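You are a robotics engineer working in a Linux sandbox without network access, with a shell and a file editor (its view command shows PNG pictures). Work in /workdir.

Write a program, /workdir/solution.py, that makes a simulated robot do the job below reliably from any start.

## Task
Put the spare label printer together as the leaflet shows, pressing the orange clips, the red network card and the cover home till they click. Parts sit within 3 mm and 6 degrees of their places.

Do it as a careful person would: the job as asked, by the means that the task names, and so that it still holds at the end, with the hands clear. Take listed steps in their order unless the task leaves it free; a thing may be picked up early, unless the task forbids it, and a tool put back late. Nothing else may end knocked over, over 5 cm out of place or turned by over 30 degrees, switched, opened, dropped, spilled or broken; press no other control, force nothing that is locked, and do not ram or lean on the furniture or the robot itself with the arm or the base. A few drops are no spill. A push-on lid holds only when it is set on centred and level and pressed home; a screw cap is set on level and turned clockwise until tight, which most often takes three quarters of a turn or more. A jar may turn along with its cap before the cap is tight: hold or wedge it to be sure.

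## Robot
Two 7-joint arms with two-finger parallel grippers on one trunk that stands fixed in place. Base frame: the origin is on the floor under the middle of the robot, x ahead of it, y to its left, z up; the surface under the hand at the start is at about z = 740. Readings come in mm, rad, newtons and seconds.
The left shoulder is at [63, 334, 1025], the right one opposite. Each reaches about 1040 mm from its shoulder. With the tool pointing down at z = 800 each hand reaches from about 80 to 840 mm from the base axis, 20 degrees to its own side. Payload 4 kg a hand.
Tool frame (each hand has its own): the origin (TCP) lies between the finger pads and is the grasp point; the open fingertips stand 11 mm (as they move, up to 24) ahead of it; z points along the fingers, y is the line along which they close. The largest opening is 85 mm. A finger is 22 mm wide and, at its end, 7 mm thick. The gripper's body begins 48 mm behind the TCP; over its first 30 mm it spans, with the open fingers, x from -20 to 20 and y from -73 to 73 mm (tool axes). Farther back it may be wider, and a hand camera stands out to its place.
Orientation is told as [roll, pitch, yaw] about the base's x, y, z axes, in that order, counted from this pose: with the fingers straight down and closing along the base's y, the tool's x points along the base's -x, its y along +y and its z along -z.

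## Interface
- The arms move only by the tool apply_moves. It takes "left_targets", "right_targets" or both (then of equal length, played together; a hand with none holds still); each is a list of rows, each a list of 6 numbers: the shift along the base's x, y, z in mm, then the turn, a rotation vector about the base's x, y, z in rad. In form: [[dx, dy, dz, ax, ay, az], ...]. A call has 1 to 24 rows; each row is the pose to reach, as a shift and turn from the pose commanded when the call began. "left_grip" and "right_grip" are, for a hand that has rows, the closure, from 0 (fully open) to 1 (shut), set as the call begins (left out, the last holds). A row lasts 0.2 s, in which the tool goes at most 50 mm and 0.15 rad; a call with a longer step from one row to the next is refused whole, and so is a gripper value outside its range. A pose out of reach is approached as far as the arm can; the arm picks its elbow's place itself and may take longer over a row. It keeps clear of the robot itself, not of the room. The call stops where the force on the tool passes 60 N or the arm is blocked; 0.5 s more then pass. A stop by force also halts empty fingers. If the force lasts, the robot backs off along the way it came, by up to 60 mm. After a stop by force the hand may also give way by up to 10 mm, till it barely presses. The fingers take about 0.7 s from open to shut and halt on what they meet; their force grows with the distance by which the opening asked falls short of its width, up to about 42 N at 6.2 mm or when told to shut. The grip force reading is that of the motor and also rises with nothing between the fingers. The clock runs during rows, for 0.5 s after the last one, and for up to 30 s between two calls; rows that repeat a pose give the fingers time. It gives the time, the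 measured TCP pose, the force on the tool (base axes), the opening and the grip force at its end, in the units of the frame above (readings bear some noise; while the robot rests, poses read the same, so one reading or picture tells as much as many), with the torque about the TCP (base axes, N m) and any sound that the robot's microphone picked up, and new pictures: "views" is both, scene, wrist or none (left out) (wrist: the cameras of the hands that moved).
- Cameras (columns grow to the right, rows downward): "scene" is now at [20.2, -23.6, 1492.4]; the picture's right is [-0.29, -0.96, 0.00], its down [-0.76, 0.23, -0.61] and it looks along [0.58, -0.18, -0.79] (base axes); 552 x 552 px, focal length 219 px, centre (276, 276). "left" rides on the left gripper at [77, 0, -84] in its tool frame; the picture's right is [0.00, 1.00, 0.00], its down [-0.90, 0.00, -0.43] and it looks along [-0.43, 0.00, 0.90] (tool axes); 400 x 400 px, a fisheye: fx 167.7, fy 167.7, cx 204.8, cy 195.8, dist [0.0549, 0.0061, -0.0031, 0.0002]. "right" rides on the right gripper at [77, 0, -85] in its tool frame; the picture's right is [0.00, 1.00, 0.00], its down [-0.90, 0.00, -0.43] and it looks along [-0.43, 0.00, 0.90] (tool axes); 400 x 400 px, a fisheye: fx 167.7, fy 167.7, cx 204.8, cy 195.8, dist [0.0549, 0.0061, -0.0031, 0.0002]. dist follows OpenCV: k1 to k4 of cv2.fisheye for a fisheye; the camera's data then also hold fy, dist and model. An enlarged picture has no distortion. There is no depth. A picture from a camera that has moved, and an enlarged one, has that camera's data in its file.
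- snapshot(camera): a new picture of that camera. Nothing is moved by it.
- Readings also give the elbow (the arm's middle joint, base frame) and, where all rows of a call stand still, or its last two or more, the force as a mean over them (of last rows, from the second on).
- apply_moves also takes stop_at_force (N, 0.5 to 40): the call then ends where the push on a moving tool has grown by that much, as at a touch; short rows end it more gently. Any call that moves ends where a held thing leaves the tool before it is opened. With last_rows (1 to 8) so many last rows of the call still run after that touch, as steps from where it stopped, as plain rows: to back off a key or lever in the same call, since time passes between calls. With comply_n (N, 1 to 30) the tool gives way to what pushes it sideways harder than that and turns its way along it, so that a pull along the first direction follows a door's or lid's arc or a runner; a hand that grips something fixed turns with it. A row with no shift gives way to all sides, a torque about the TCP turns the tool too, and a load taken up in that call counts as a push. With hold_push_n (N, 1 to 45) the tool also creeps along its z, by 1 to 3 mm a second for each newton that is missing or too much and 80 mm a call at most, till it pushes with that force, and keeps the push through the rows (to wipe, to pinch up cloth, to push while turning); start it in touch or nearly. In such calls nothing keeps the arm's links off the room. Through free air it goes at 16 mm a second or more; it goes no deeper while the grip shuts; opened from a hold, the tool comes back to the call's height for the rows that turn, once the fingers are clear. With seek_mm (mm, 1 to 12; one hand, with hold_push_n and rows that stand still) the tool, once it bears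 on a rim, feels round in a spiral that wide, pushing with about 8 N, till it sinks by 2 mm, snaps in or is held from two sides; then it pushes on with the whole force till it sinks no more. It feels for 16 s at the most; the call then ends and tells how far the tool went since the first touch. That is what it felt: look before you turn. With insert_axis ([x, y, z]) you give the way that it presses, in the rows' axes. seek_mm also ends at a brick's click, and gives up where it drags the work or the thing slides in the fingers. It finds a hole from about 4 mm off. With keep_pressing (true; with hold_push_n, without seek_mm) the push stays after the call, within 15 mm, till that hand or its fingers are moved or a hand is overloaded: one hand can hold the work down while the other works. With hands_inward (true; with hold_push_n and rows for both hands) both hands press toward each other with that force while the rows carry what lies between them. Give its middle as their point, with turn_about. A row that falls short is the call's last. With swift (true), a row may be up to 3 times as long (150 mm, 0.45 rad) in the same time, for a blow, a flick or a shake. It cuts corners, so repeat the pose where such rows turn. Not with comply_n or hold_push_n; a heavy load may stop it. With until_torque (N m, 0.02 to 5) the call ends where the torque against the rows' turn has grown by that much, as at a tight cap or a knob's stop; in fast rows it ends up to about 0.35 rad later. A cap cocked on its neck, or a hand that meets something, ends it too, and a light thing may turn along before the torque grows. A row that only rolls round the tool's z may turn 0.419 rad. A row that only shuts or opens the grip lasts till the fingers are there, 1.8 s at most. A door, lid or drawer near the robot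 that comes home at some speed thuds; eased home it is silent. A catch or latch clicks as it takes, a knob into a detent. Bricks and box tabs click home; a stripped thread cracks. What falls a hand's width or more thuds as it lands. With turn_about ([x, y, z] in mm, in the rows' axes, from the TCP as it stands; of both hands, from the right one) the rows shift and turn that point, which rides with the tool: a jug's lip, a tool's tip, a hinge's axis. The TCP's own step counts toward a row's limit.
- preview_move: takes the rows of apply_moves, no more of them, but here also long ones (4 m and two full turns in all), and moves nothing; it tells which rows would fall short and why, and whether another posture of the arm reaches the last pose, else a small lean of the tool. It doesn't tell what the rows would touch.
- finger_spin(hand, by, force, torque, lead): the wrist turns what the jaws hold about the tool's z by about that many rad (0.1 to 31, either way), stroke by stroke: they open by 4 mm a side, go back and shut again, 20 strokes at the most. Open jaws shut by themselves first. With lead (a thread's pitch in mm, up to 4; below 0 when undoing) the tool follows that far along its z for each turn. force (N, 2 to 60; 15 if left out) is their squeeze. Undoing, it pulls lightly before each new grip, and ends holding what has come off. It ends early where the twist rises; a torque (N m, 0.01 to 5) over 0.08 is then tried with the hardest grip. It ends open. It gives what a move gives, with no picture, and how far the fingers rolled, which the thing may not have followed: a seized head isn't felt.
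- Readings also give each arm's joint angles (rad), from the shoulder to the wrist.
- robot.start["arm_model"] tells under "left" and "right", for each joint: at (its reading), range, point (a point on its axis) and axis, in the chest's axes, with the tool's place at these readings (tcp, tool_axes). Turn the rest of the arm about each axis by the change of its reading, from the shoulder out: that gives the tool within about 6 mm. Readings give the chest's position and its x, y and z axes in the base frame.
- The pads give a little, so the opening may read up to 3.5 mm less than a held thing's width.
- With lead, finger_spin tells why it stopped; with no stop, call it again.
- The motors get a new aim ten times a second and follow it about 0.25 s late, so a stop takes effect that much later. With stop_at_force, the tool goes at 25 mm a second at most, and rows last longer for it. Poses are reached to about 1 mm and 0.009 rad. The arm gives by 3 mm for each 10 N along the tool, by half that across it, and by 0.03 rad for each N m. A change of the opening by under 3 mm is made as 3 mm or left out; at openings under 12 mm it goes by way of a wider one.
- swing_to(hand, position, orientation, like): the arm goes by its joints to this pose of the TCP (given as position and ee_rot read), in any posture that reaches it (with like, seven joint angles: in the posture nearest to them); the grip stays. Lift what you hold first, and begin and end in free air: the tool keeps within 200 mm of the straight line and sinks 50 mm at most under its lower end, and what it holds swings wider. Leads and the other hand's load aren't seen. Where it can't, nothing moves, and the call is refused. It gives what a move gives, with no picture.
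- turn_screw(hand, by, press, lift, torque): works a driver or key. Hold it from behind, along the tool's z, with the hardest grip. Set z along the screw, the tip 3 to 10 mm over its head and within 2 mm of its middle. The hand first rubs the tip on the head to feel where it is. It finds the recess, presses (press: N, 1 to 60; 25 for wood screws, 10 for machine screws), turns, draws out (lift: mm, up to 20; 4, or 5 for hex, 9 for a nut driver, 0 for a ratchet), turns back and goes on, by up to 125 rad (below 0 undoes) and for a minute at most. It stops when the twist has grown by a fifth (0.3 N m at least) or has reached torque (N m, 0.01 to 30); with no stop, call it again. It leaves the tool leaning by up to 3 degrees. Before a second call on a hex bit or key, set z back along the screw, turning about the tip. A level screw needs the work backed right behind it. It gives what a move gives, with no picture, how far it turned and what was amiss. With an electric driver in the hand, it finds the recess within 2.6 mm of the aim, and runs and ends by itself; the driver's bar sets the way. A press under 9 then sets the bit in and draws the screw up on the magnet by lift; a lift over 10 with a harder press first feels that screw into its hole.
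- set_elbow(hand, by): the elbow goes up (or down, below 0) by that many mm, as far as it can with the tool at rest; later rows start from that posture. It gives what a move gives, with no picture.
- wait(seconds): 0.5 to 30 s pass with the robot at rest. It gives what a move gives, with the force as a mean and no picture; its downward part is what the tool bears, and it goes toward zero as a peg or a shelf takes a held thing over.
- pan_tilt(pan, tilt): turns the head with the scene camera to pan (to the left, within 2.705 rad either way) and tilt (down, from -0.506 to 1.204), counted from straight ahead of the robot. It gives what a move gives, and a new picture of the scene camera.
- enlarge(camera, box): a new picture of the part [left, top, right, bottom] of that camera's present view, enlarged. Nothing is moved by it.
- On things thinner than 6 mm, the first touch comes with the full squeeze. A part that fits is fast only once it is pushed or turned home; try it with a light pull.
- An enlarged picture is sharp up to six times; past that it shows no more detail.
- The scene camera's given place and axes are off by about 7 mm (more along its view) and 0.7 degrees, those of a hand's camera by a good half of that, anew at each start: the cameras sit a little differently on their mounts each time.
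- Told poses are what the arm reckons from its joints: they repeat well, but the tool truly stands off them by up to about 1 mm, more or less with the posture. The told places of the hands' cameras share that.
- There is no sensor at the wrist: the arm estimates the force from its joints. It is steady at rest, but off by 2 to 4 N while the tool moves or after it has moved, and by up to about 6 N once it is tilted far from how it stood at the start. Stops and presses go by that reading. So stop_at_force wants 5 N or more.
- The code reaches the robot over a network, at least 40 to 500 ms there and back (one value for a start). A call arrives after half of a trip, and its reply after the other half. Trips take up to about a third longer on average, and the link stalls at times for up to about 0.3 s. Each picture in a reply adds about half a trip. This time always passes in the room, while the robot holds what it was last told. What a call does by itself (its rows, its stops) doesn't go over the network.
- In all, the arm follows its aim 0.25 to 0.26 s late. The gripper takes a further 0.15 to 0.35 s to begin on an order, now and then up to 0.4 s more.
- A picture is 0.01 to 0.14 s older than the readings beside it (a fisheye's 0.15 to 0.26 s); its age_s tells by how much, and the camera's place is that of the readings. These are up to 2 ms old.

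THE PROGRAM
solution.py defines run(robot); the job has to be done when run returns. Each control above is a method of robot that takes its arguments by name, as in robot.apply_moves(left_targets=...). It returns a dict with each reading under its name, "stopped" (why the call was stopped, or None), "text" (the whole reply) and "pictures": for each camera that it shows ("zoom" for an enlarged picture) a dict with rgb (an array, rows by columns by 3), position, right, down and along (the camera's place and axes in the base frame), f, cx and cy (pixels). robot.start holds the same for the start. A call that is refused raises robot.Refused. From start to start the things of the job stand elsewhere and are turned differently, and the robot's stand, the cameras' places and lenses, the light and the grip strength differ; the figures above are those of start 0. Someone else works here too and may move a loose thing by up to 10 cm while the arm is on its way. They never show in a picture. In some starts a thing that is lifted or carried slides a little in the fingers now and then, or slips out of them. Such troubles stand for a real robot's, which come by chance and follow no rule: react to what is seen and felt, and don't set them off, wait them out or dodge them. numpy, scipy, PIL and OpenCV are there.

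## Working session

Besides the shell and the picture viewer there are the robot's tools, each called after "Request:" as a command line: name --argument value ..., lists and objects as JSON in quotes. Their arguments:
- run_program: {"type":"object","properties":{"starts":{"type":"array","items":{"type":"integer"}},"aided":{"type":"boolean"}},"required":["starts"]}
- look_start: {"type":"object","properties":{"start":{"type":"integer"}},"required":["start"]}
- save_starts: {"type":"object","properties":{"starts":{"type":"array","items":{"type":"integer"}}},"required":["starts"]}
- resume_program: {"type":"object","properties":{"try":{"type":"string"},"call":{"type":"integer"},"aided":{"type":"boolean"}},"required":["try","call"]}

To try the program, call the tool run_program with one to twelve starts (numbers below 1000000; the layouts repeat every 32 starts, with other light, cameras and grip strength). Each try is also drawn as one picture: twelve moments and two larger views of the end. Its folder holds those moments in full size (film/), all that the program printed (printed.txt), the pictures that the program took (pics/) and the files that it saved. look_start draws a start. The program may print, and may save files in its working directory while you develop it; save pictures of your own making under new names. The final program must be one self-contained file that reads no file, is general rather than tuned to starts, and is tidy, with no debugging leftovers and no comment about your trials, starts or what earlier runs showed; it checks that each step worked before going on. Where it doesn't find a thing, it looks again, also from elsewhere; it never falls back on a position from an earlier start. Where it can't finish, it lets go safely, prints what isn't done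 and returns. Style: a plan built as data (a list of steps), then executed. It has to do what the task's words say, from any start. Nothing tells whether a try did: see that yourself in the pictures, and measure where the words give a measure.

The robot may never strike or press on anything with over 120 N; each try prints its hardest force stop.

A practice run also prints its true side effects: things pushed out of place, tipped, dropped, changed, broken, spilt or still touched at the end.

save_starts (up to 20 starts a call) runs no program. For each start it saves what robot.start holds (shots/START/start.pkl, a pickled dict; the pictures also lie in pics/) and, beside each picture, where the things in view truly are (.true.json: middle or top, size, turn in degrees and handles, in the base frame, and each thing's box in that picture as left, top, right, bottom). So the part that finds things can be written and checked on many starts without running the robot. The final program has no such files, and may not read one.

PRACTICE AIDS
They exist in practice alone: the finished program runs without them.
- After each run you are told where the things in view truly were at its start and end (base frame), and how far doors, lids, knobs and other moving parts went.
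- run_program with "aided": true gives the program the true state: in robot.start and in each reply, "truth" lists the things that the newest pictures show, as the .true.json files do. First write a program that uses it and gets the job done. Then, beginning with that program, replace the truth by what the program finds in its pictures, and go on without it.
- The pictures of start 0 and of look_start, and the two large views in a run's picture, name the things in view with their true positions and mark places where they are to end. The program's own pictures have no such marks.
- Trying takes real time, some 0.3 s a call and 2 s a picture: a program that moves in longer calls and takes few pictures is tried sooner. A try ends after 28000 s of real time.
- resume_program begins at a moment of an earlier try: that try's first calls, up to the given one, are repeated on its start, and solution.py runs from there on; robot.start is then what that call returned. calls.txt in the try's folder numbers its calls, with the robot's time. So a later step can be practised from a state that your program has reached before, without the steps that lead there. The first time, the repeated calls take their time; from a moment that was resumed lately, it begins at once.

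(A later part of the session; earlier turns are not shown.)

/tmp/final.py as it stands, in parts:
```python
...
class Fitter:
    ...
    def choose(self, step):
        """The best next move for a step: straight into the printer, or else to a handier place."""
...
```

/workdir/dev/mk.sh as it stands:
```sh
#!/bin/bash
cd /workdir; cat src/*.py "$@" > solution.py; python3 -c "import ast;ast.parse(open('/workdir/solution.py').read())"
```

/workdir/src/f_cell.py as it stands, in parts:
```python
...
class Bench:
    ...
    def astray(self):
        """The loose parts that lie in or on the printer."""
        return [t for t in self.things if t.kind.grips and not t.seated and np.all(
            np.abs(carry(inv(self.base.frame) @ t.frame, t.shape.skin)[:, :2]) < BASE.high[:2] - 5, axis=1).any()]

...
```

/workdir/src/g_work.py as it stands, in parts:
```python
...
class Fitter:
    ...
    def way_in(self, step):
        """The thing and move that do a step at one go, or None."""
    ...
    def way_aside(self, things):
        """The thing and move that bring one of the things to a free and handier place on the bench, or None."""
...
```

```bash
cd /workdir && cat src/e_plan.py src/f_cell.py
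```

```text
# ---------------------------------------------------------------------------
# Choosing grasps, places and routes
# ---------------------------------------------------------------------------
BACK_OFF = 70.0
CRUISE = BENCH + 78
LEAST_ROOM = 0.7
STEEPEST = 62.0
RELAY_COST = 8.0
# For a part in a tight spot: by how many degrees and mm the shutting fingers may turn and push it, the least first
SKEWS = sorted(itertools.product(range(-36, 37, 12), range(-12, 13, 6)), key=lambda s: abs(s[0]) + 2.5 * abs(s[1]))

# tool: the tool's pose in the part's frame; skew: how it is off from that until the fingers have squared the part;
# openings: for coming in to take it, and for letting it go
Move = namedtuple("Move", "cost arm tool skew width openings goal")


def clearance(shape, frame, cloud, limit=10.0):
    """The room between a shape and the cloud or the bench, up to a limit."""
    corners = carry(frame, shape.corners)
    near = cloud
    for axis in (2, 0, 1):
        near = near[np.abs(near[:, axis] - corners[:, axis].min() - np.ptp(corners[:, axis]) / 2)
                    < np.ptp(corners[:, axis]) / 2 + limit]
    near = carry(inv(frame), near)
    near = near[np.all((near > shape.low - limit) & (near < shape.high + limit), axis=1)]
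    return min(shape.distance(near).min(initial=limit), corners[:, 2].min() - BENCH)


def backed(tool, distance=BACK_OFF):
    return tool @ pose((0, 0, -distance))


@functools.lru_cache(maxsize=None)
def grasps_of(name):
    """The ways to take a part: tool poses in its frame, widths, the middles of the pads' contact, and costs."""
    kind, rows = KINDS[name], []
    for axis, spans in kind.grips:
        width, closing = spans[axis][1] - spans[axis][0], np.eye(3)[axis]
        face = np.array(list(itertools.product(*(
            [np.mean(span)] if i == axis else np.arange(span[0] + 0.5, span[1]) for i, span in enumerate(spans)))))
        for angle in range(0, 360, 15):
            along = rot(np.radians(angle) * closing) @ np.eye(3)[axis - 1]
            turn = np.c_[np.cross(closing, along), closing, along]
            across, middle, depth = (face @ turn).T
            for bite, offset in itertools.product(np.r_[4:16, 16:43:2], range(-16, 17, 4)):
                tip, side = depth.min() + bite, across.mean() + offset
                touched = face[(np.abs(across - side) < 11) & (depth < tip) & (depth > tip - 37)]
                if len(touched) > 40:
                    tool = pose(turn @ [side, middle[0], tip - fingertip(width)], turn)
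                    cost = 250 / len(touched) + 0.03 * abs(offset) + 0.04 * max(bite - 22, 0)
                    rows += [(tool @ pose(rotation=flip), width, touched.mean(0), cost) for flip in HALF_TURN]
    return [np.array(column) for column in zip(*rows)]


def finger_room(tool, width, own, others, slacks):
    """The best (room, opening) for fingers that come and go along the tool and rise with the part."""
    closed = hand_shape(round(width))
    most = min(clearance(closed, tool, others), 6)
    if most <= LEAST_ROOM:
        return most, width
    best, both = (0.0, width), np.vstack([own, others])
    for slack in slacks:
        opening = min(round(width + 2 * slack), round(FULL_OPENING))
        room = min(most, 0.8 * slack)
        for distance in (0, 12, 28, 48, BACK_OFF):
            if room > max(best[0], LEAST_ROOM):
                room = min(room, clearance(hand_shape(opening), backed(tool, distance), both))
        best = max(best, (room, opening))
    for rise in (15, 40, BACK_OFF):
        if best[0] > LEAST_ROOM:
            best = min(best, (clearance(closed, shifted(tool, rise * UP), others), best[1]))
    return best


def handiness(arm, tools):
    """The cost of working at these tool poses; infinite where the arm can't come in and lift."""
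    raised = tools.copy()
    raised[:, 2, 3] += BACK_OFF
    ease = np.min([arm.ease(frames) for frames in (tools, backed(tools), raised)], axis=0)
    return np.where(ease > 0, 3 * np.maximum(0.3 - ease, 0), np.inf)


def stance(kind, frames, per_degree=0.02, steepest=STEEPEST):
    """For part poses by grasps: the cost of the hand's lean, of its nearness to the bench, and of the lever."""
    tools, widths, centres, _ = grasps_of(kind.name)
    levers, heights = centres - kind.shape.middle, np.einsum("fi,gij->fgj", frames[:, 2], tools)
    lean = np.degrees(np.arccos(np.clip(-heights[..., 2], -1, 1)))
    lever = np.sqrt(np.maximum((levers ** 2).sum(1) - (frames[:, 2, :3] @ levers.T) ** 2, 0))
    room = heights[..., 3] - BENCH
    for width in np.unique(widths):
        corners = hand_shape(round(width)).corners
        room[:, widths == width] += [(row @ corners.T).min(1) for row in heights[:, widths == width, :3]]
    cost = per_degree * lean + 0.05 * lever + 4 / np.clip(room, 0.1, 6) - 4 / 6
    return np.where((lean < steepest) & (room > 1.2), cost, np.inf)


def best_move(arm, thing, goals, goal_costs, others, failed, fitting=False, skew=(0, 0)):
    """The best way for an arm to carry a thing to one of the goal poses, or None; failed tool poses are shunned."""
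    tools, widths, _, costs = grasps_of(thing.kind.name)
    slacks = np.add((12, 9, 7) if skew[0] else (9, 6, 3.5), abs(skew[1]))
    skew = pose(skew[1] * Y, rot_z(skew[0]))
    takes = thing.frame @ tools @ skew
    costs = costs + stance(thing.kind, thing.frame[None])[0]
    for tool in failed:
        costs += 4 * (np.abs(takes - tool)[:, :3] < [0.2, 0.2, 0.2, 6]).all((1, 2))
    usable = np.flatnonzero(np.isfinite(costs))
    costs[usable] += handiness(arm, takes[usable])
    _, firsts, alike = np.unique(goals[:, 2].round(3), axis=0, return_index=True, return_inverse=True)
    put_costs = stance(thing.kind, goals[firsts], *(0.1, 20) * fitting)
    bounds = costs + np.min([row + goal_costs[alike.ravel() == i].min() for i, row in enumerate(put_costs)], axis=0)
    points, best = cloud_of([Thing(thing.kind, np.eye(4))]), Move(np.inf, *[None] * 6)
    close = others[np.linalg.norm(others - thing.middle, axis=1) < thing.shape.radius + 45]
    for index in np.argsort(bounds)[:2500]:
        if bounds[index] + 1 >= best.cost:
            break
        tool, take, width, taking = tools[index], takes[index], widths[index], None
        if clearance(hand_shape(round(width)), take, close, 1) <= LEAST_ROOM:
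            continue
        totals = costs[index] + put_costs[alike.ravel(), index] + goal_costs + handiness(arm, goals @ tool)
        for choice in np.argsort(totals)[:3]:
            cost, goal = totals[choice], goals[choice]
            if cost + 1 >= best.cost or (taking and taking[0] <= LEAST_ROOM):
                break
            room, release = finger_room(goal @ tool, width, carry(goal, points), others, (5, 2.5))
            cost += 2 / room if room > LEAST_ROOM else np.inf
            if cost + 0.5 < best.cost:
                taking = taking or finger_room(take, width, carry(thing.frame, points), others, slacks)
                cost += 3 / taking[0] if taking[0] > LEAST_ROOM else np.inf
                if cost < best.cost:
                    best = Move(cost, arm, tool, skew, width, (taking[1], release), goal)
    return best if best.arm else None


def within_reach(arm, tool):
    """The pose, drawn toward the shoulder if it is too far."""
    wrist = backed(tool, arm.lengths[2])[:3, 3] - arm.shoulder
    spare = np.sqrt(max((0.99 * arm.lengths[:2].sum()) ** 2 - wrist[2] ** 2, 0)) - np.linalg.norm(wrist[:2])
    return shifted(tool, unit(wrist * [1, 1, 0]) * min(spare, 0))


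def route(arm, target, cloud, load=None):
    """Poses that lead to the target, over and round what stands on the bench; load is (shape, pose in the tool)."""
    bodies = [(hand_shape(round(arm.opening)), np.eye(4))] + [load] * (load is not None)

    def room(tool):
        return min(clearance(shape, tool @ place, cloud, 15) for shape, place in bodies)

    def raised(tool, extra, inward):
        rise = max(CRUISE + extra - min(lowest(shape, tool @ place) for shape, place in bodies), 0)
        return within_reach(arm, shifted(tool, rise * UP + inward * unit((arm.shoulder - tool[:3, 3]) * [1, 1, 0])))

    needed = min(room(arm.tool), max(room(target), 0), 14) - 1
    for inward, extra in itertools.product((0, 60, 140), (0, 30, 60, 110)):
        start, end = raised(arm.tool, extra, 0), raised(target, extra, 0)
        middle = arm.arc(raised(start, extra, inward), raised(end, extra, inward))
        path = [start, raised(start, extra, inward), *(raised(tool, extra, 0) for tool in middle), end, target]
        if all(room(between(a, b, share)) > needed for a, b in zip([arm.tool] + path, path)
               for share in np.linspace(1, 0, int(gap(a, b)[0] / 30) + 1, endpoint=False)):
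            return path
    raise Trouble("there is no free way for the hand")


@functools.lru_cache(maxsize=None)
def ways_on(name):
    """Each way to set a part down, as: its pose when let go and once at rest, grasps to go on with, and their costs.

    The costs are those of all the moves that remain until the part is held upright.
    """
    kind = KINDS[name]
    tools, _, _, costs = grasps_of(name)
    ups = [*kind.rests, *kind.leans] + [-up for up in kind.rests if up[2] == 0 and len(kind.turns) > 1]
    downs = np.array([resting(kind.shape, upright(np.array(up)), (0, 0), BENCH) for up in ups])
    rests = np.array([laid_flat(kind, frame, BENCH) for frame in downs])
    putting, taking = stance(kind, downs), costs + stance(kind, rests)
    onward = fitting = stance(kind, pose((0, 0, BENCH + 40))[None], 0.1, 20)[0]
    for _ in range(3):
        onward = np.minimum(fitting, RELAY_COST + (putting + (taking + onward).min(1, keepdims=True)).min(0))
    ways = []
    for down, rest, totals in zip(downs, rests, taking + onward):
        order = np.argsort(totals)[:max(np.isfinite(totals).sum(), 1)]
        chosen = order[np.unique(tools[order, :3, :3].round(2) + 0.0, axis=0, return_index=True)[1]]
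        ways.append((down, rest, tools[chosen], totals[chosen]))
    return ways


def resting_goals(thing, area, cloud, arm):
    """Free poses in which to leave a thing for this arm to go on with, and their costs."""
    inland = cv2.erode(area.astype(np.uint8), np.ones((45, 45), np.uint8), borderValue=0)
    places = AREA_LOW + CELL * 10 * np.argwhere(inland[::10, ::10])
    room = cKDTree(cloud[:, :2]).query(places)[0] - thing.shape.radius
    places, room = places[room > 15], room[room > 15]
    if not len(places):
        raise Trouble("the bench has no free place")
    costs = (np.linalg.norm(places - thing.middle[:2], axis=1) / 500 + 40 / np.minimum(room, 90)
             + (np.linalg.norm(places - arm.shoulder[:2], axis=1) / 120 - 4) ** 2)
    chosen = np.argsort(costs)[:20]
    spots = np.array([pose(np.r_[places[i], 0], rot_z(yaw)) for i in chosen for yaw in range(0, 360, 30)])
    goals, totals = [], []
    for down, rest, tools, onward in ways_on(thing.kind.name):
        handy = handiness(arm, (spots[:, None] @ rest @ tools).reshape(-1, 4, 4)).reshape(len(spots), -1)
        repeats = sum(np.einsum("gij,ij->g", (spots @ rest)[:, :3, :3], left[:3, :3]) > 2.8
                      for left in thing.left_poses + [thing.frame])
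        goals.append(spots @ down)
        totals.append(np.repeat(costs[chosen], 12) + np.minimum((handy + onward).min(1), 60) + RELAY_COST * repeats)
    return np.vstack(goals), np.hstack(totals)


# ---------------------------------------------------------------------------
# The bench: what stands where, as seen by the right hand's camera
# ---------------------------------------------------------------------------
# Poses about the shoulder (see Arm.polar), and the parts of the picture that are enlarged at each
SURVEY = np.array([(bearing, 315, 1035, 0, 0, 0) for bearing in (-45, -10, 25, 60)]
                  + [(bearing, 495, 1035, 0, 0, 0) for bearing in (51, 28, 5, -18, -41)]
                  + [(bearing, 595, 1020, 0, -0.42, 0) for bearing in (-32, -8, 14, 29, 44)])
# Added to these poses in turn, so that a repeated survey looks from elsewhere
OTHER_SIDES = np.array([(0, 0, 0, 0, 0, 0), (-6, -15, 10, 0, 0, 15), (2, 0, 20, 0, 0, -18)])
TILES = ((80, 75, 220, 215), (190, 75, 330, 215))
PARKED = {"left": (10, 380, 1050, 0, 0, 0), "right": (-35, 380, 1050, 0, 0, 0)}
# How a held part may have moved: across, between the pads and downward, then its turns about these
STAYING = (0.5, 0.5, 0.02, 0.1, 0.5, 0.5)
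SINKING = (0.02, 0.5, 5, 0.1, 0.5, 0.5)
SLIDING = (5, 0.5, 5, 0.3, 8, 0.5)

# place: the part's pose in the printer; sink: how far it goes in between close walls;
# catch: for a part that clicks home, how far above its place it bears before it is pressed
Step = namedtuple("Step", "label kind place sink catch", defaults=(0,))
# place: the part's pose in the tool's frame
Load = namedtuple("Load", "thing place width")


class Bench:
    def __init__(self, arm, counts):
        self.arm, self.counts = arm, counts
        self.things, self.clutter, self.area = [], np.zeros((0, 3)), None
        self.base, self.calibrated, self.doubts, self.misses = None, False, Counter(), []
        # by kind, where the things that are now missing were seen last
        self.last_seen = {name: [] for name in KINDS}
        # the latest pictures round the base, and the latest in which nothing lay astray in it
        self.round_views, self.tidy_views = [], []

    def require(self, score, least, complaint):
        """Complain of a poor fit; where the same doubt keeps coming up, a somewhat poorer one will do."""
        if score < least * (1 - 0.1 * min(self.doubts[complaint], 3)):
            self.doubts[complaint] += 1
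            raise Trouble(complaint)

    def cloud(self, without=None):
        return np.vstack([self.clutter, cloud_of([t for t in self.things if t is not without])])

    def screens(self, thing):
        return screens_of([t for t in neighbours(self.things, thing.middle, thing.shape.radius + 70) if t is not thing])

    def loose(self, name):
        return [t for t in self.things if t.kind.name == name and not t.seated]

    def astray(self):
        """The loose parts that lie in or on the printer."""
        return [t for t in self.things if t.kind.grips and not t.seated and np.all(
            np.abs(carry(inv(self.base.frame) @ t.frame, t.shape.skin)[:, :2]) < BASE.high[:2] - 5, axis=1).any()]

    def missing(self, kind):
        return self.counts.get(kind.name, 1) - sum(thing.kind is kind for thing in self.things)

    def move_base(self, frame):
        change, self.base.frame = frame @ inv(self.base.frame), frame
        for thing in self.things:
            if thing.seated:
                thing.frame = change @ thing.frame

    def travel(self, arm, target):
        held = arm.load and arm.load.thing
        stopped = arm.follow(route(arm, target, self.cloud(held), held and (held.shape, arm.load.place)))
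        if stopped or gap(arm.tool, target)[0] > 6:
            raise Trouble(f"the {arm.side} hand did not get there ({stopped})")
        arm.raise_elbow()

    # -- looking over everything -------------------------------------------------
    def survey(self, doubted, aside):
        """Look over the whole bench; parts of the doubted kind are searched for afresh, in every attitude."""
        arm, views = self.arm, []
        for numbers in SURVEY + aside:
            self.travel(arm, arm.from_polar(numbers))
            views += [arm.enlarge(tile) for tile in TILES]
        arm.bench = bench_colour(views)
        for view in views:
            view.bench = arm.bench
        self.area = bench_extent(views)
        self.find_base(views)
        base_in_sight = self.calibrate(views)
        fresh = [changes(view, before) for view, before in zip(self.round_views, self.tidy_views)]
        self.tidy_views = self.tidy_views or self.round_views
        views += self.round_views
        for thing in [t for t in self.things if not t.seated and t is not self.base]:
            if thing.kind.name == doubted or not self.confirm(thing, views):
                self.things.remove(thing)
                self.last_seen[thing.kind.name].append(thing.frame)
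        for kind in KINDS.values():
            self.find(kind, views, fresh, kind.name == doubted)
        uncovered = base_in_sight and not self.astray() and not any(self.missing(KINDS[name]) for name in self.counts)
        for thing in [t for t in self.things if t.seated and uncovered and self.unseated(t)]:
            print(f"{thing.seated.label}: it has been knocked out of its place")
            self.things.remove(thing)
            self.find(thing.kind, views, fresh, True)
        self.clutter = np.vstack([clutter_in(views, self.things, self.area), side_wall(self.area)])

    def unseated(self, thing):
        """Tells whether a part that lies loose in the printer is seen to have left its place."""
        views, screens = self.round_views, self.screens(thing)
        _, seen, whole = coverage(views, thing.shape, thing.frame, screens)
        if thing.seated.catch or seen < 0.4 * whole:
            return False
        score, _ = judge(views, thing.shape, thing.frame, (0.5,) * 6, FINE, screens, 0.2, 0.4)
        other, frame = judge(views, thing.shape, thing.frame, (3, 3, 5, 5, 5, 3), COARSE, screens, 0.2, 0.4)
        note("audit %.2f" % other, thing, score, frame)
        distance, angle = misfit(thing.kind, frame, thing.frame)
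        return score < 0.33 or (other > 1.25 * score and (distance > 2.5 or angle > 5))

    def confirm(self, thing, views):
        """Tells whether a thing is still about where it was, and fixes its pose if so."""
        (score, frame), = recall(thing.kind, views, [t for t in self.things if t is not thing], [thing.frame])
        if score > 0.35 and thing is not self.base:
            thing.frame = frame
        return score > 0.35

    def find_base(self, views):
        if self.calibrated and self.confirm(self.base, views):
            return
        leaflet = [Thing(KINDS["leaflet"], f) for _, f in search(KINDS["leaflet"], views, [], self.area, [Z])[:1]]
        score, frame = (search(KINDS["base"], views, leaflet, self.area, [Z]) or [(0, None)])[0]
        note("find base 9 %.2f" % score, None, 0, None)
        if not self.calibrated:
            self.require(score, POSSIBLE, "the printer's base is not in view")
            self.base = Thing(KINDS["base"], frame)
            self.things = [self.base, *leaflet]
        elif score > LIKELY:
            self.move_base(frame)

    def look_round(self, thing):
        """Pictures of a thing from four sides."""
        arm, cloud, views = self.arm, self.cloud(), []
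        numbers = arm.polar(pose(thing.middle + 153 * UP, HAND_DOWN))
        for spin in (-135, -45, 45, 135):
            sides = [np.r_[numbers[:5] - [0, inward, 0, 0, 0], spin] for inward in (0, 40, 80, 120)]
            tools = [within_reach(arm, arm.from_polar(side) @ pose(-25 * X)) for side in sides]
            self.travel(arm, max(tools, key=lambda tool: clearance(hand_shape(round(arm.opening)), tool, cloud, 15)))
            views.append(arm.close_up(carry(thing.frame, thing.shape.corners), 4 if thing is self.base else 10))
        return views

    def calibrate(self, others):
        """Fix the base's pose and how the camera sits on the hand; gives False if the base is too much hidden."""
        seeing = [v for v in others if v.shows(v.project(carry(self.base.frame, BASE.skin[::20]))).mean() > 0.6]
        self.round_views = self.look_round(self.base)
        frame, mount, support = fit_mount(self.round_views + seeing, BASE, self.base.frame, self.arm.mount,
                                          (6, 4, 3, 2, 1.5, 1, 0.7, 0.5, 0.4), self.screens(self.base))
        note("calibrate", self.base, support, frame)
        if not self.calibrated:
            self.require(support, 0.4, "the printer's base does not fit its pictures")
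        in_sight = support > 0.4 or not self.calibrated
        if in_sight:
            self.arm.mount, self.calibrated = mount, True
            self.move_base(frame)
        for view in others + self.round_views:
            view.mount = self.arm.mount
        return in_sight

    def find(self, kind, views, fresh, doubted):
        """Add what is missing of a kind: where it was seen last, as it is set out, on any side, or lying anyhow."""
        wanted, enough, found, examined = self.missing(kind), SURE if doubted else 0.3, [], []
        as_set_out = functools.partial(search, kind, views, self.things, self.area, kind.rests[:1], wanted)
        ways = [as_set_out]
        if kind.grips:
            storeys = [[height] for height in range(6, 100, 6)]
            ways = [lambda: recall(kind, views, self.things, self.last_seen[kind.name]), as_set_out,
                    lambda: search(kind, views, self.things, self.area, kind.rests, wanted),
                    lambda: search_tumbled(kind, views, fresh, self.things,
                                           seeds(kind, fresh, [], self.area, storeys)[:3]),
                    lambda: search_tumbled(kind, views, views, self.things,
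                                           seeds(kind, views, self.things, self.area, storeys)[:6])]

        def lacking():
            return sum(score > enough for score, _ in found) < wanted

        for way in ways:
            for score, frame in distinct(kind, way())[:wanted + 1] if lacking() else []:
                note("find %s %d %.2f %s" % (kind.name, ways.index(way), score, carry(frame, kind.shape.middle).round()), None, 0, None)
                if lacking() and score > POSSIBLE and lies_within(self.area, carry(frame, kind.shape.middle)):
                    if kind.grips and (doubted or score < SURE or way is not as_set_out):
                        score, frame = self.examine(kind, score, frame, examined)
                    found = distinct(kind, found + [(score, frame)])
        self.things += [Thing(kind, frame) for score, frame in found[:wanted] if score > LIKELY]
        if not lacking():
            self.last_seen[kind.name] = []

    def examine(self, kind, score, frame, examined):
        """Settle a find's score and pose from four sides; examined holds the places looked at, with their views."""
        thing = Thing(kind, frame)
        views = next((views for place, views in examined if np.linalg.norm(place - thing.middle) < 15), None)
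        try:
            views = views or self.look_round(thing)
        except Trouble:
            return score, frame
        examined.append((thing.middle, views))
        score, frame = reconsider(kind, views, frame, self.things)
        note("examine", thing, score, frame)
        return score, frame

    # -- close looks -------------------------------------------------------------
    def sight(self, thing, views):
        """Fix a resting thing's pose from where the hand is now, and from the views taken on its way here.

        A poor fit is let pass where the thing was missed before and a survey has found it there again.
        """
        kind, level = thing.kind, support_level(thing.middle, self.things)
        views.append(self.arm.close_up(carry(thing.frame, thing.shape.corners), 12))
        look = functools.partial(judge, views, thing.shape, screens=self.screens(thing), least=0.3, leeway=0.5)
        score, frame = best_of(look(thing.frame, lying(level), widths) for widths in (FINE, COARSE))
        if score < 0.62:
            freedom = (4, 4, 4 if len(views) > 1 else 0.01, 5, 5, 5)
            free = best_of(look(start, freedom, COARSE) for start in (frame, thing.frame))
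            flat = look(laid_flat(kind, free[1], level), lying(level), COARSE)
            possible = lowest(thing.shape, free[1]) > BENCH - 2
            score, frame = best_of([(score, frame), (flat[0] / 1.1, flat[1]),
                                    (possible * free[0] / 1.25, squared(kind, free[1]))])
        note("sight", thing, score, frame)
        if score > 0.38:
            thing.frame = frame
        elif not any(same is kind and max(misfit(kind, thing.frame, missed)) < 6 for same, missed in self.misses):
            self.misses.append((kind, thing.frame))
            raise Trouble(f"the {kind.name} is not where it was")

    def sight_base(self, near):
        """Fix the base's pose by its edges round a point."""
        view = self.arm.close_up(near + lattice(60, count=2), 0)
        frame, support = fit([view], BASE, self.base.frame, (1.5, 1.5, 0.3, 0.05, 0.05, 0.3), MEDIUM,
                             self.screens(self.base), pivot=near)
        note("base", self.base, support, frame)
        self.require(support, 0.4, "the printer is not where it was")
        self.move_base(frame)

    def sight_load(self, needed):
        """Fix how the held thing lies in the fingers; a poor fit is a mishap only if the pose is needed."""
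        arm = self.arm
        thing, place, _ = arm.load
        view = arm.close_up(carry(arm.tool @ place, thing.shape.corners), 12)
        tool = view.tool
        thing.frame = tool @ place
        closing = tool[:3, 1]
        down = unit(closing * closing[2] - UP + 0.01 * tool[:3, 2])
        axes = np.c_[np.cross(closing, down), closing, down]
        look = functools.partial(judge, [view], thing.shape, screens=self.screens(thing), least=0.1, leeway=0.5,
                                 axes=axes, pivot=carry(tool, [0, 0, fingertip(arm.opening) - 6]))
        score, frame = kept = best_of(look(thing.frame, STAYING, w) for w in (FINE, MEDIUM))
        sunk = best_of(look(thing.frame, SINKING, w) for w in (FINE, MEDIUM, COARSE))
        if sunk[0] > 1.15 * score or (sunk[0] > 0.92 * score and (sunk[1] - thing.frame)[:3, 3] @ down > 1.6):
            score, frame = sunk
        slid = best_of(look(f, SLIDING, w) for f in (thing.frame, frame) for w in (FINE, COARSE))
        if max(score, slid[0]) < 0.45:
            turned = [nudged(thing.frame, tool[:3, 3], np.r_[0, 0, 0, 0, a, 0], axes) for a in range(-60, 61, 10)]
            shifts = lattice(15, axes[:, 0], down, 9)
            far = best_of(look(best_shift([view], thing.shape, f, shifts)[1], SLIDING, COARSE) for f in turned)
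            slid = best_of([slid, (far[0] / 1.15, far[1])])
        if slid[0] > 1.35 * score:
            score, frame = slid
        note("load %.2f %.2f %.2f" % (kept[0], sunk[0], slid[0]), thing, score, frame, tool)
        if needed:
            self.require(score, 0.35, f"the {thing.kind.name} is not seen in the fingers")
        if needed or score > 0.35:
            thing.frame, arm.load = frame, arm.load._replace(place=inv(tool) @ frame)

    def inspect(self, thing, place):
        """Look at a part in the printer from four sides; tells whether it sits in its place."""
        self.round_views = views = self.look_round(self.base)
        frame, support = fit(views, BASE, self.base.frame, (3, 3, 0.3, 0.05, 0.05, 2), (3.0, *MEDIUM),
                             self.screens(self.base))
        note("round", self.base, support, frame)
        self.require(support, 0.4, "the printer is not where it was")
        self.move_base(frame)
        thing.frame = home = self.base.frame @ place
        look = functools.partial(judge, views, thing.shape, screens=self.screens(thing), least=0.2, leeway=0.4)
        (score, frame), *turned = (look(start, (1,) * 6, FINE) for start in look_alikes(thing.kind, home))
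        other = best_of(look(home, (3, 3, 5, 5, 5, 3), widths) for widths in (FINE, COARSE))
        note("check %.2f" % other[0], thing, score, frame, home)
        score, frame = best_of([(score, frame), (other[0] / 1.25 * (score < 0.5), other[1]),
                                *((merit / 1.15, wrong) for merit, wrong in turned)])
        if score < 0.33:
            raise Trouble(f"the {thing.kind.name} is not seen in its place")
        distance, angle = misfit(thing.kind, frame, home)
        if distance > 2.5 or angle > 5:
            thing.frame = frame
            return False
        self.tidy_views = views
        return True
```

```bash
cd /workdir && cat dev/plan_test.py dev/fallplan.py dev/note.py dev/drop.py
```

```text
exec(open('/workdir/dev/tools.py').read())
class Rb: Refused=RuntimeError
def scene(s):
    r=Rb(); r.start=pickle.load(open(f'/workdir/shots/{s}/start.pkl','rb')); F=Fitter(r,PLAN); b=F.bench
    V=dataset(s,'s*'); c=bench_colour(V)
    for v in V: v.bench=c
    b.area=bench_extent(V)
    b.things=[Thing(KINDS[n],squared(KINDS[n],G)) for n,sh,G in fitted(s)]
    b.base=next(t for t in b.things if t.kind.name=='base')
    b.clutter=clutter_in(V,b.things,b.area)
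    return F
def desc(m,th):
    a=th.frame@m.tool; b=m.goal@m.tool
    ln=lambda T:round(np.degrees(np.arccos(np.clip(-T[2,2],-1,1))))
    return f"{m.arm.side[0]} c{m.cost:.0f} w{m.width:.0f} {ln(a)}/{ln(b)} s{heading(m.skew[:,0]):.0f} ->{np.round(m.goal[2,:3],1).tolist()}"
def chain(F,step,th):
    line=[]; keep=F.bench.loose; F.bench.loose=lambda n:[th]; ok=False
    for k in range(6):
        try: t,m,fit_=F.choose(step)
        except Trouble as e: line.append('NONE'); break
        line.append(desc(m,t))
        if fit_: ok=True; break
        t.left_poses.append(t.frame); t.frame=laid_flat(t.kind,m.goal,BENCH)
    F.bench.loose=keep; th.left_poses=[]
    return ok,line
if __name__=='__main__':
    s=int(sys.argv[1]); F=scene(s); b=F.bench; rng=np.random.default_rng(s); only=sys.argv[2:]
    for step in PLAN:
        th=b.loose(step.kind)[0]
        if (not only or step.kind in only) and step.label not in('left clip',):
            cloud=b.cloud(th); tree=cKDTree(cloud[:,:2]); orig=th.frame
            for up in th.kind.rests:
                for _ in range(2000):
                    p=(orig[:2,3]+b.base.frame[:2,3])/2+rng.normal(0,80,2); c=((p-AREA_LOW)/CELL).astype(int)
                    if tree.query(p)[0]>th.shape.radius+15 and 0<=c[0]<300 and 0<=c[1]<433 and b.area[tuple(c)]: break
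                th.frame=resting(th.shape,rot_z(rng.uniform(0,360))@upright(np.array(up)),p,BENCH); t0=time.time()
                ok,line=chain(F,step,th)
                print('  ' if ok else '!!',step.kind,np.round(up,1).tolist(),np.round(p).astype(int).tolist(),f'{time.time()-t0:.0f}s',' | '.join(line),flush=True)
        th.frame=b.base.frame@step.place; th.seated=True
exec(open('/workdir/dev/plan_test.py').read().split("if __name__")[0]); exec(open('/workdir/dev/falls.py').read())
def fitter_for(a):
    f=f'/tmp/fall_{a}.pkl'
    if not os.path.exists(f):
        b,V,real,k=test(a); pickle.dump(([(t.kind.name,t.frame,t.seated and t.seated.label) for t in b.things],b.area,clutter_in(V,b.things,b.area)),open(f,'wb'))
    T,area,clutter=pickle.load(open(f,'rb')); s=int(a.split('.')[0].split('start')[1])
    r=Rb(); r.start=pickle.load(open(f'/workdir/shots/{s if s<16 else 0}/start.pkl','rb')); F=Fitter(r,PLAN); b=F.bench; b.area,b.clutter=area,clutter
    for k,f,s in T:
        t=Thing(KINDS[k],f); t.seated=next((p for p in PLAN if p.label==s),None); b.things.append(t)
        if k=='base': b.base=t
    kind=a.split('.')[2]; th=min(b.loose(kind),key=lambda t:np.linalg.norm(t.middle-b.base.middle))
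    return F,next(p for p in F.pending() if p.kind==kind),th
if sys.argv[0].endswith('fallplan.py'):
    for a in sys.argv[1:]:
        F,step,th=fitter_for(a); t0=time.time(); ok,line=chain(F,step,th); print(a,'' if ok else '!!',f'{time.time()-t0:.0f}s',' | '.join(line),flush=True)


import pickle as _pickle, time as _time, builtins as _builtins
_cases, _metas, _truths = [0], [], []
def note(what, thing, score, frame, axes=None):
    if thing is None: return print('     ', what)
    ref = thing.frame if axes is None or what.startswith('load') else axes
    R = (ref if axes is None else axes)[:3, :3]
    d = R.T @ (carry(frame, thing.shape.middle) - carry(ref, thing.shape.middle))
    if thing.kind.name == 'roll' or what in ('down',): d = carry(frame, thing.shape.middle) - carry(ref, thing.shape.middle)
    a = np.degrees(R.T @ rotvec(frame[:3, :3] @ ref[:3, :3].T))
    print(f"  {_cases[0]:3d} {what} {thing.kind.name} {score:.2f} d {np.round(d, 1).tolist()} a {np.round(a, 1).tolist()}")


_enlarge0 = Arm.enlarge
def _enlarge(self, frame_box):
    view = _enlarge0(self, frame_box)
    view.serial = len(_metas)
    _metas.append(dict(serial=view.serial, told=view.told, f=view.focal, centre=view.centre, tool=view.tool, opening=self.opening, side=self.side, truth=_truths[-1]))
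    return view
Arm.enlarge = _enlarge


def _recorded(name):
    plain = getattr(Bench, name)
    def method(self, *args):
        state = lambda: [(t.kind.name, t.frame.copy(), t.seated and t.seated.label) for t in self.things]
        index = lambda t: self.things.index(t)
        pack = lambda a: ('thing', index(a)) if isinstance(a, Thing) else ('views', [v.serial for v in a]) if isinstance(a, list) else ('plain', a)
        load = self.arm.load and (index(self.arm.load.thing), self.arm.load.place, self.arm.load.width)
        _cases[0] += 1
        first = len(_metas)
        case = dict(n=_cases[0], fn=name, args=[pack(a) for a in args], before=state(), load=load, mount=self.arm.mount, round=[v.serial for v in self.round_views], error=None)
        try:
            return plain(self, *args)
        except Trouble as e:
            case['error'] = str(e)
            raise
        finally:
            case.update(after=state(), views=_metas[first:], bench=self.arm.bench, mount_after=self.arm.mount)
            if name == 'survey':
                case.update(clutter=self.clutter.astype(np.float32), area=self.area)
                print(f'  {_cases[0]:3d} survey:', [(t.kind.name, np.round(t.middle).astype(int).tolist(), np.round(t.frame[2, :3], 2).tolist()) for t in self.things if t.kind.name in args[:1] and not t.seated], len(self.things), len(self.clutter))
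            with open('cases.pkl', 'ab') as f: _pickle.dump(case, f)
    setattr(Bench, name, method)
for _name in ('survey', 'sight', 'sight_base', 'sight_load', 'inspect'): _recorded(_name)


class _Spy:
    def __init__(self, robot): self._robot = robot; self.real = 0.0
    def __getattr__(self, name):
        value = getattr(self._robot, name)
        if name in ('start', 'Refused') or not callable(value): return value
        def call(**k):
            t0 = _time.time(); reply = value(**k); self.real += _time.time() - t0
            if name == 'enlarge': _truths.append(reply.get('truth'))
            elif reply.get('heard') or (reply.get('stopped') and 'stop_at_force' not in k): print('      !', name, reply.get('t'), reply.get('heard'), reply.get('stopped'))
            return reply
        return call


_run0 = run
def run(robot):
    lines, show, spy = [], _builtins.print, _Spy(robot)
    t0 = _time.time()
    with open('log.txt', 'w') as log:
        def tee(*a):
            text = ' '.join(map(str, a))
            log.write(text + '\n'); log.flush()
            if not text.startswith('  ') and ' direct ' not in text and ' via ' not in text and 'on purpose' not in text: lines.append(text[:130])
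            if len(lines) > MAX_TROUBLES: lines.append('(cut)'); raise SystemExit
        _builtins.print = tee
        try:
            _run0(spy)
        except SystemExit:
            pass
        finally:
            _builtins.print = show
            print('\n'.join(lines[-8:]), f'[{_time.time() - t0:.0f} s real, {spy.real:.0f} in calls]')
MAX_TROUBLES = 7


# development only: let go of each part once on its way to the printer
MAX_TROUBLES = 40
DROP_KINDS = None
_dropped, _rng = set(), None
_insert0, _travel0 = Fitter.insert, Bench.travel
def _insert(self, step, move):
    global _rng
    arm = self.right
    _rng = _rng or np.random.default_rng(int(abs(self.bench.base.frame[0, 3]) * 1000) + DROP_SEED)
    if step.label not in _dropped and (DROP_KINDS is None or step.kind in DROP_KINDS):
        _dropped.add(step.label)
        if _rng.random() > DROP_CHANCE: return _insert0(self, step, move)
        thing = arm.load.thing
        end = shifted(move.goal, (CRUISE + 8 - lowest(thing.shape, move.goal)) * UP) @ inv(arm.load.place)
        way = arm.tool[:3, 3] - end[:3, 3]; way[2] = 0
        back = _rng.uniform(0, 110) if _rng.random() < 0.6 else _rng.uniform(110, max(np.linalg.norm(way), 130))
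        spot = shifted(end, unit(way) * back + 6 * UP)
        spot[:3, :3] = rot(_rng.normal(0, 1, 3) * [0.1, 0.1, 0.25] * (0.4 if step.kind == 'cover' else 1)) @ spot[:3, :3]
        self.bench.travel(arm, spot)
        print(f'  DROP {step.label} {back:.0f} mm short')
        d = -unit(way) * 30
        arm.call('apply_moves', right_targets=[[*(d * k), 0, 0, 0] for k in (1, 1.5)], right_grip=float(np.clip(1 - (arm.opening + 10) / 85, 0, 1)))
        load, arm.load = arm.load, None
        arm.set_fingers(0); arm.load = load
        raise Trouble('dropped on purpose')
    return _insert0(self, step, move)
Fitter.insert = _insert
DROP_SEED = 0
ATTEMPTS = 10
DROP_CHANCE = 0.55
```

```bash
cd /workdir && export OMP_NUM_THREADS=1 OPENBLAS_NUM_THREADS=1 && python3 - <<'E'
s=open('dev/plan_test.py').read()
a="""        try: t,m,fit_=F.choose(step)
        except Trouble as e: line.append('NONE'); break
"""
b="""        fit_=None if th in F.bench.astray() else F.way_in(step)
        way=fit_ or F.way_aside([th]) or F.way_in(step)
        if not way: line.append('NONE'); break
        t,m=way
"""
assert a in s
open('dev/plan_test.py','w').write(s.replace(a,b))
E
dev/mk.sh dev/note.py && cat dev/tools.py | head -20; cat dev/falls.txt | head -50; ls /tmp/fall_*.pkl; time python3 dev/fallplan.py 028_start37.26.clip 021_start9.17.clip
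```

```text
import json,glob,sys,os,time
from PIL import Image, ImageDraw
_src=''.join(open(f).read() for f in sorted(glob.glob('/workdir/src/*.py')))
exec(compile(_src,'src','exec'))
def loadv(name,mount=None):
    name=name.replace('.png','')
    p=json.load(open(name+'.json')); p['rgb']=np.array(Image.open(name+'.png').convert('RGB'))
    v=View(p,mount); v.name=os.path.basename(name); v.meta=p
    return v
def overlay(v,items,scale=2,gamma=0.7):
    im=(255*(v.rgb/255.)**gamma).astype(np.uint8)
    im=cv2.resize(im,None,fx=scale,fy=scale,interpolation=cv2.INTER_CUBIC)
    cols=[(255,0,255),(255,255,0),(0,255,255),(255,0,0),(0,255,0)]
    for k,(sh,fr) in enumerate(items):
        ch=sh.visible_edges(carry(inv(fr),v.eye)); w=carry(fr,sh.edge_points[ch])
        if not len(w): continue
        w=w[~v.screened(w,[it for j,it in enumerate(items) if j!=k])]
        for p in v.project(w):
            x,y=(p+.5)*scale-.5
            if 0<=x<im.shape[1]-1 and 0<=y<im.shape[0]-1: im[int(round(y)),int(round(x))]=cols[k%5]; 
021_start8.5.roller
021_start8.17.clip
021_start8.33.clip
021_start8.51.head
021_start8.68.bar
021_start8.69.bar
021_start9.5.roller
021_start9.17.clip
021_start9.26.clip
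021_start9.51.bar
021_start9.64.roll
021_start9.80.guide
021_start9.128.guide
021_start9.156.card
020_start1.77.card
020_start1.101.battery
/tmp/fall_021_start8.5.roller.pkl
/tmp/fall_021_start8.68.bar.pkl
/tmp/fall_021_start9.128.guide.pkl
/tmp/fall_021_start9.17.clip.pkl
/tmp/fall_021_start9.26.clip.pkl
/tmp/fall_021_start9.5.roller.pkl
/tmp/fall_021_start9.51.bar.pkl
/tmp/fall_021_start9.64.roll.pkl
028_start37.26.clip 5s 2 ok [559, -345, 760] e 0.3 tilt 180/180
028_start37.26.clip  55s r c36 w20 15/15 s12 ->[0.0, 0.0, -1.0] | r c21 w20 45/45 s0 ->[0.0, 1.0, 0.0] | r c8 w20 45/45 s0 ->[0.0, 0.0, 1.0] | r c2 w20 0/0 s0 ->[0.0, 0.0, 1.0]
021_start9.17.clip  63s r c11 w20 15/15 s36 ->[0.0, 0.0, 1.0] | r c2 w20 0/0 s0 ->[-0.0, 0.0, 1.0]
real	2m4.399s
user	2m4.213s
sys	0m0.348s
```

```bash
cd /workdir && cp -r src /tmp/src_bak6 && sed -i 's/^DROP_CHANCE = .*/DROP_CHANCE = 0.35/' dev/drop.py && dev/mk.sh dev/note.py dev/drop.py
```

```text
(no output)
```

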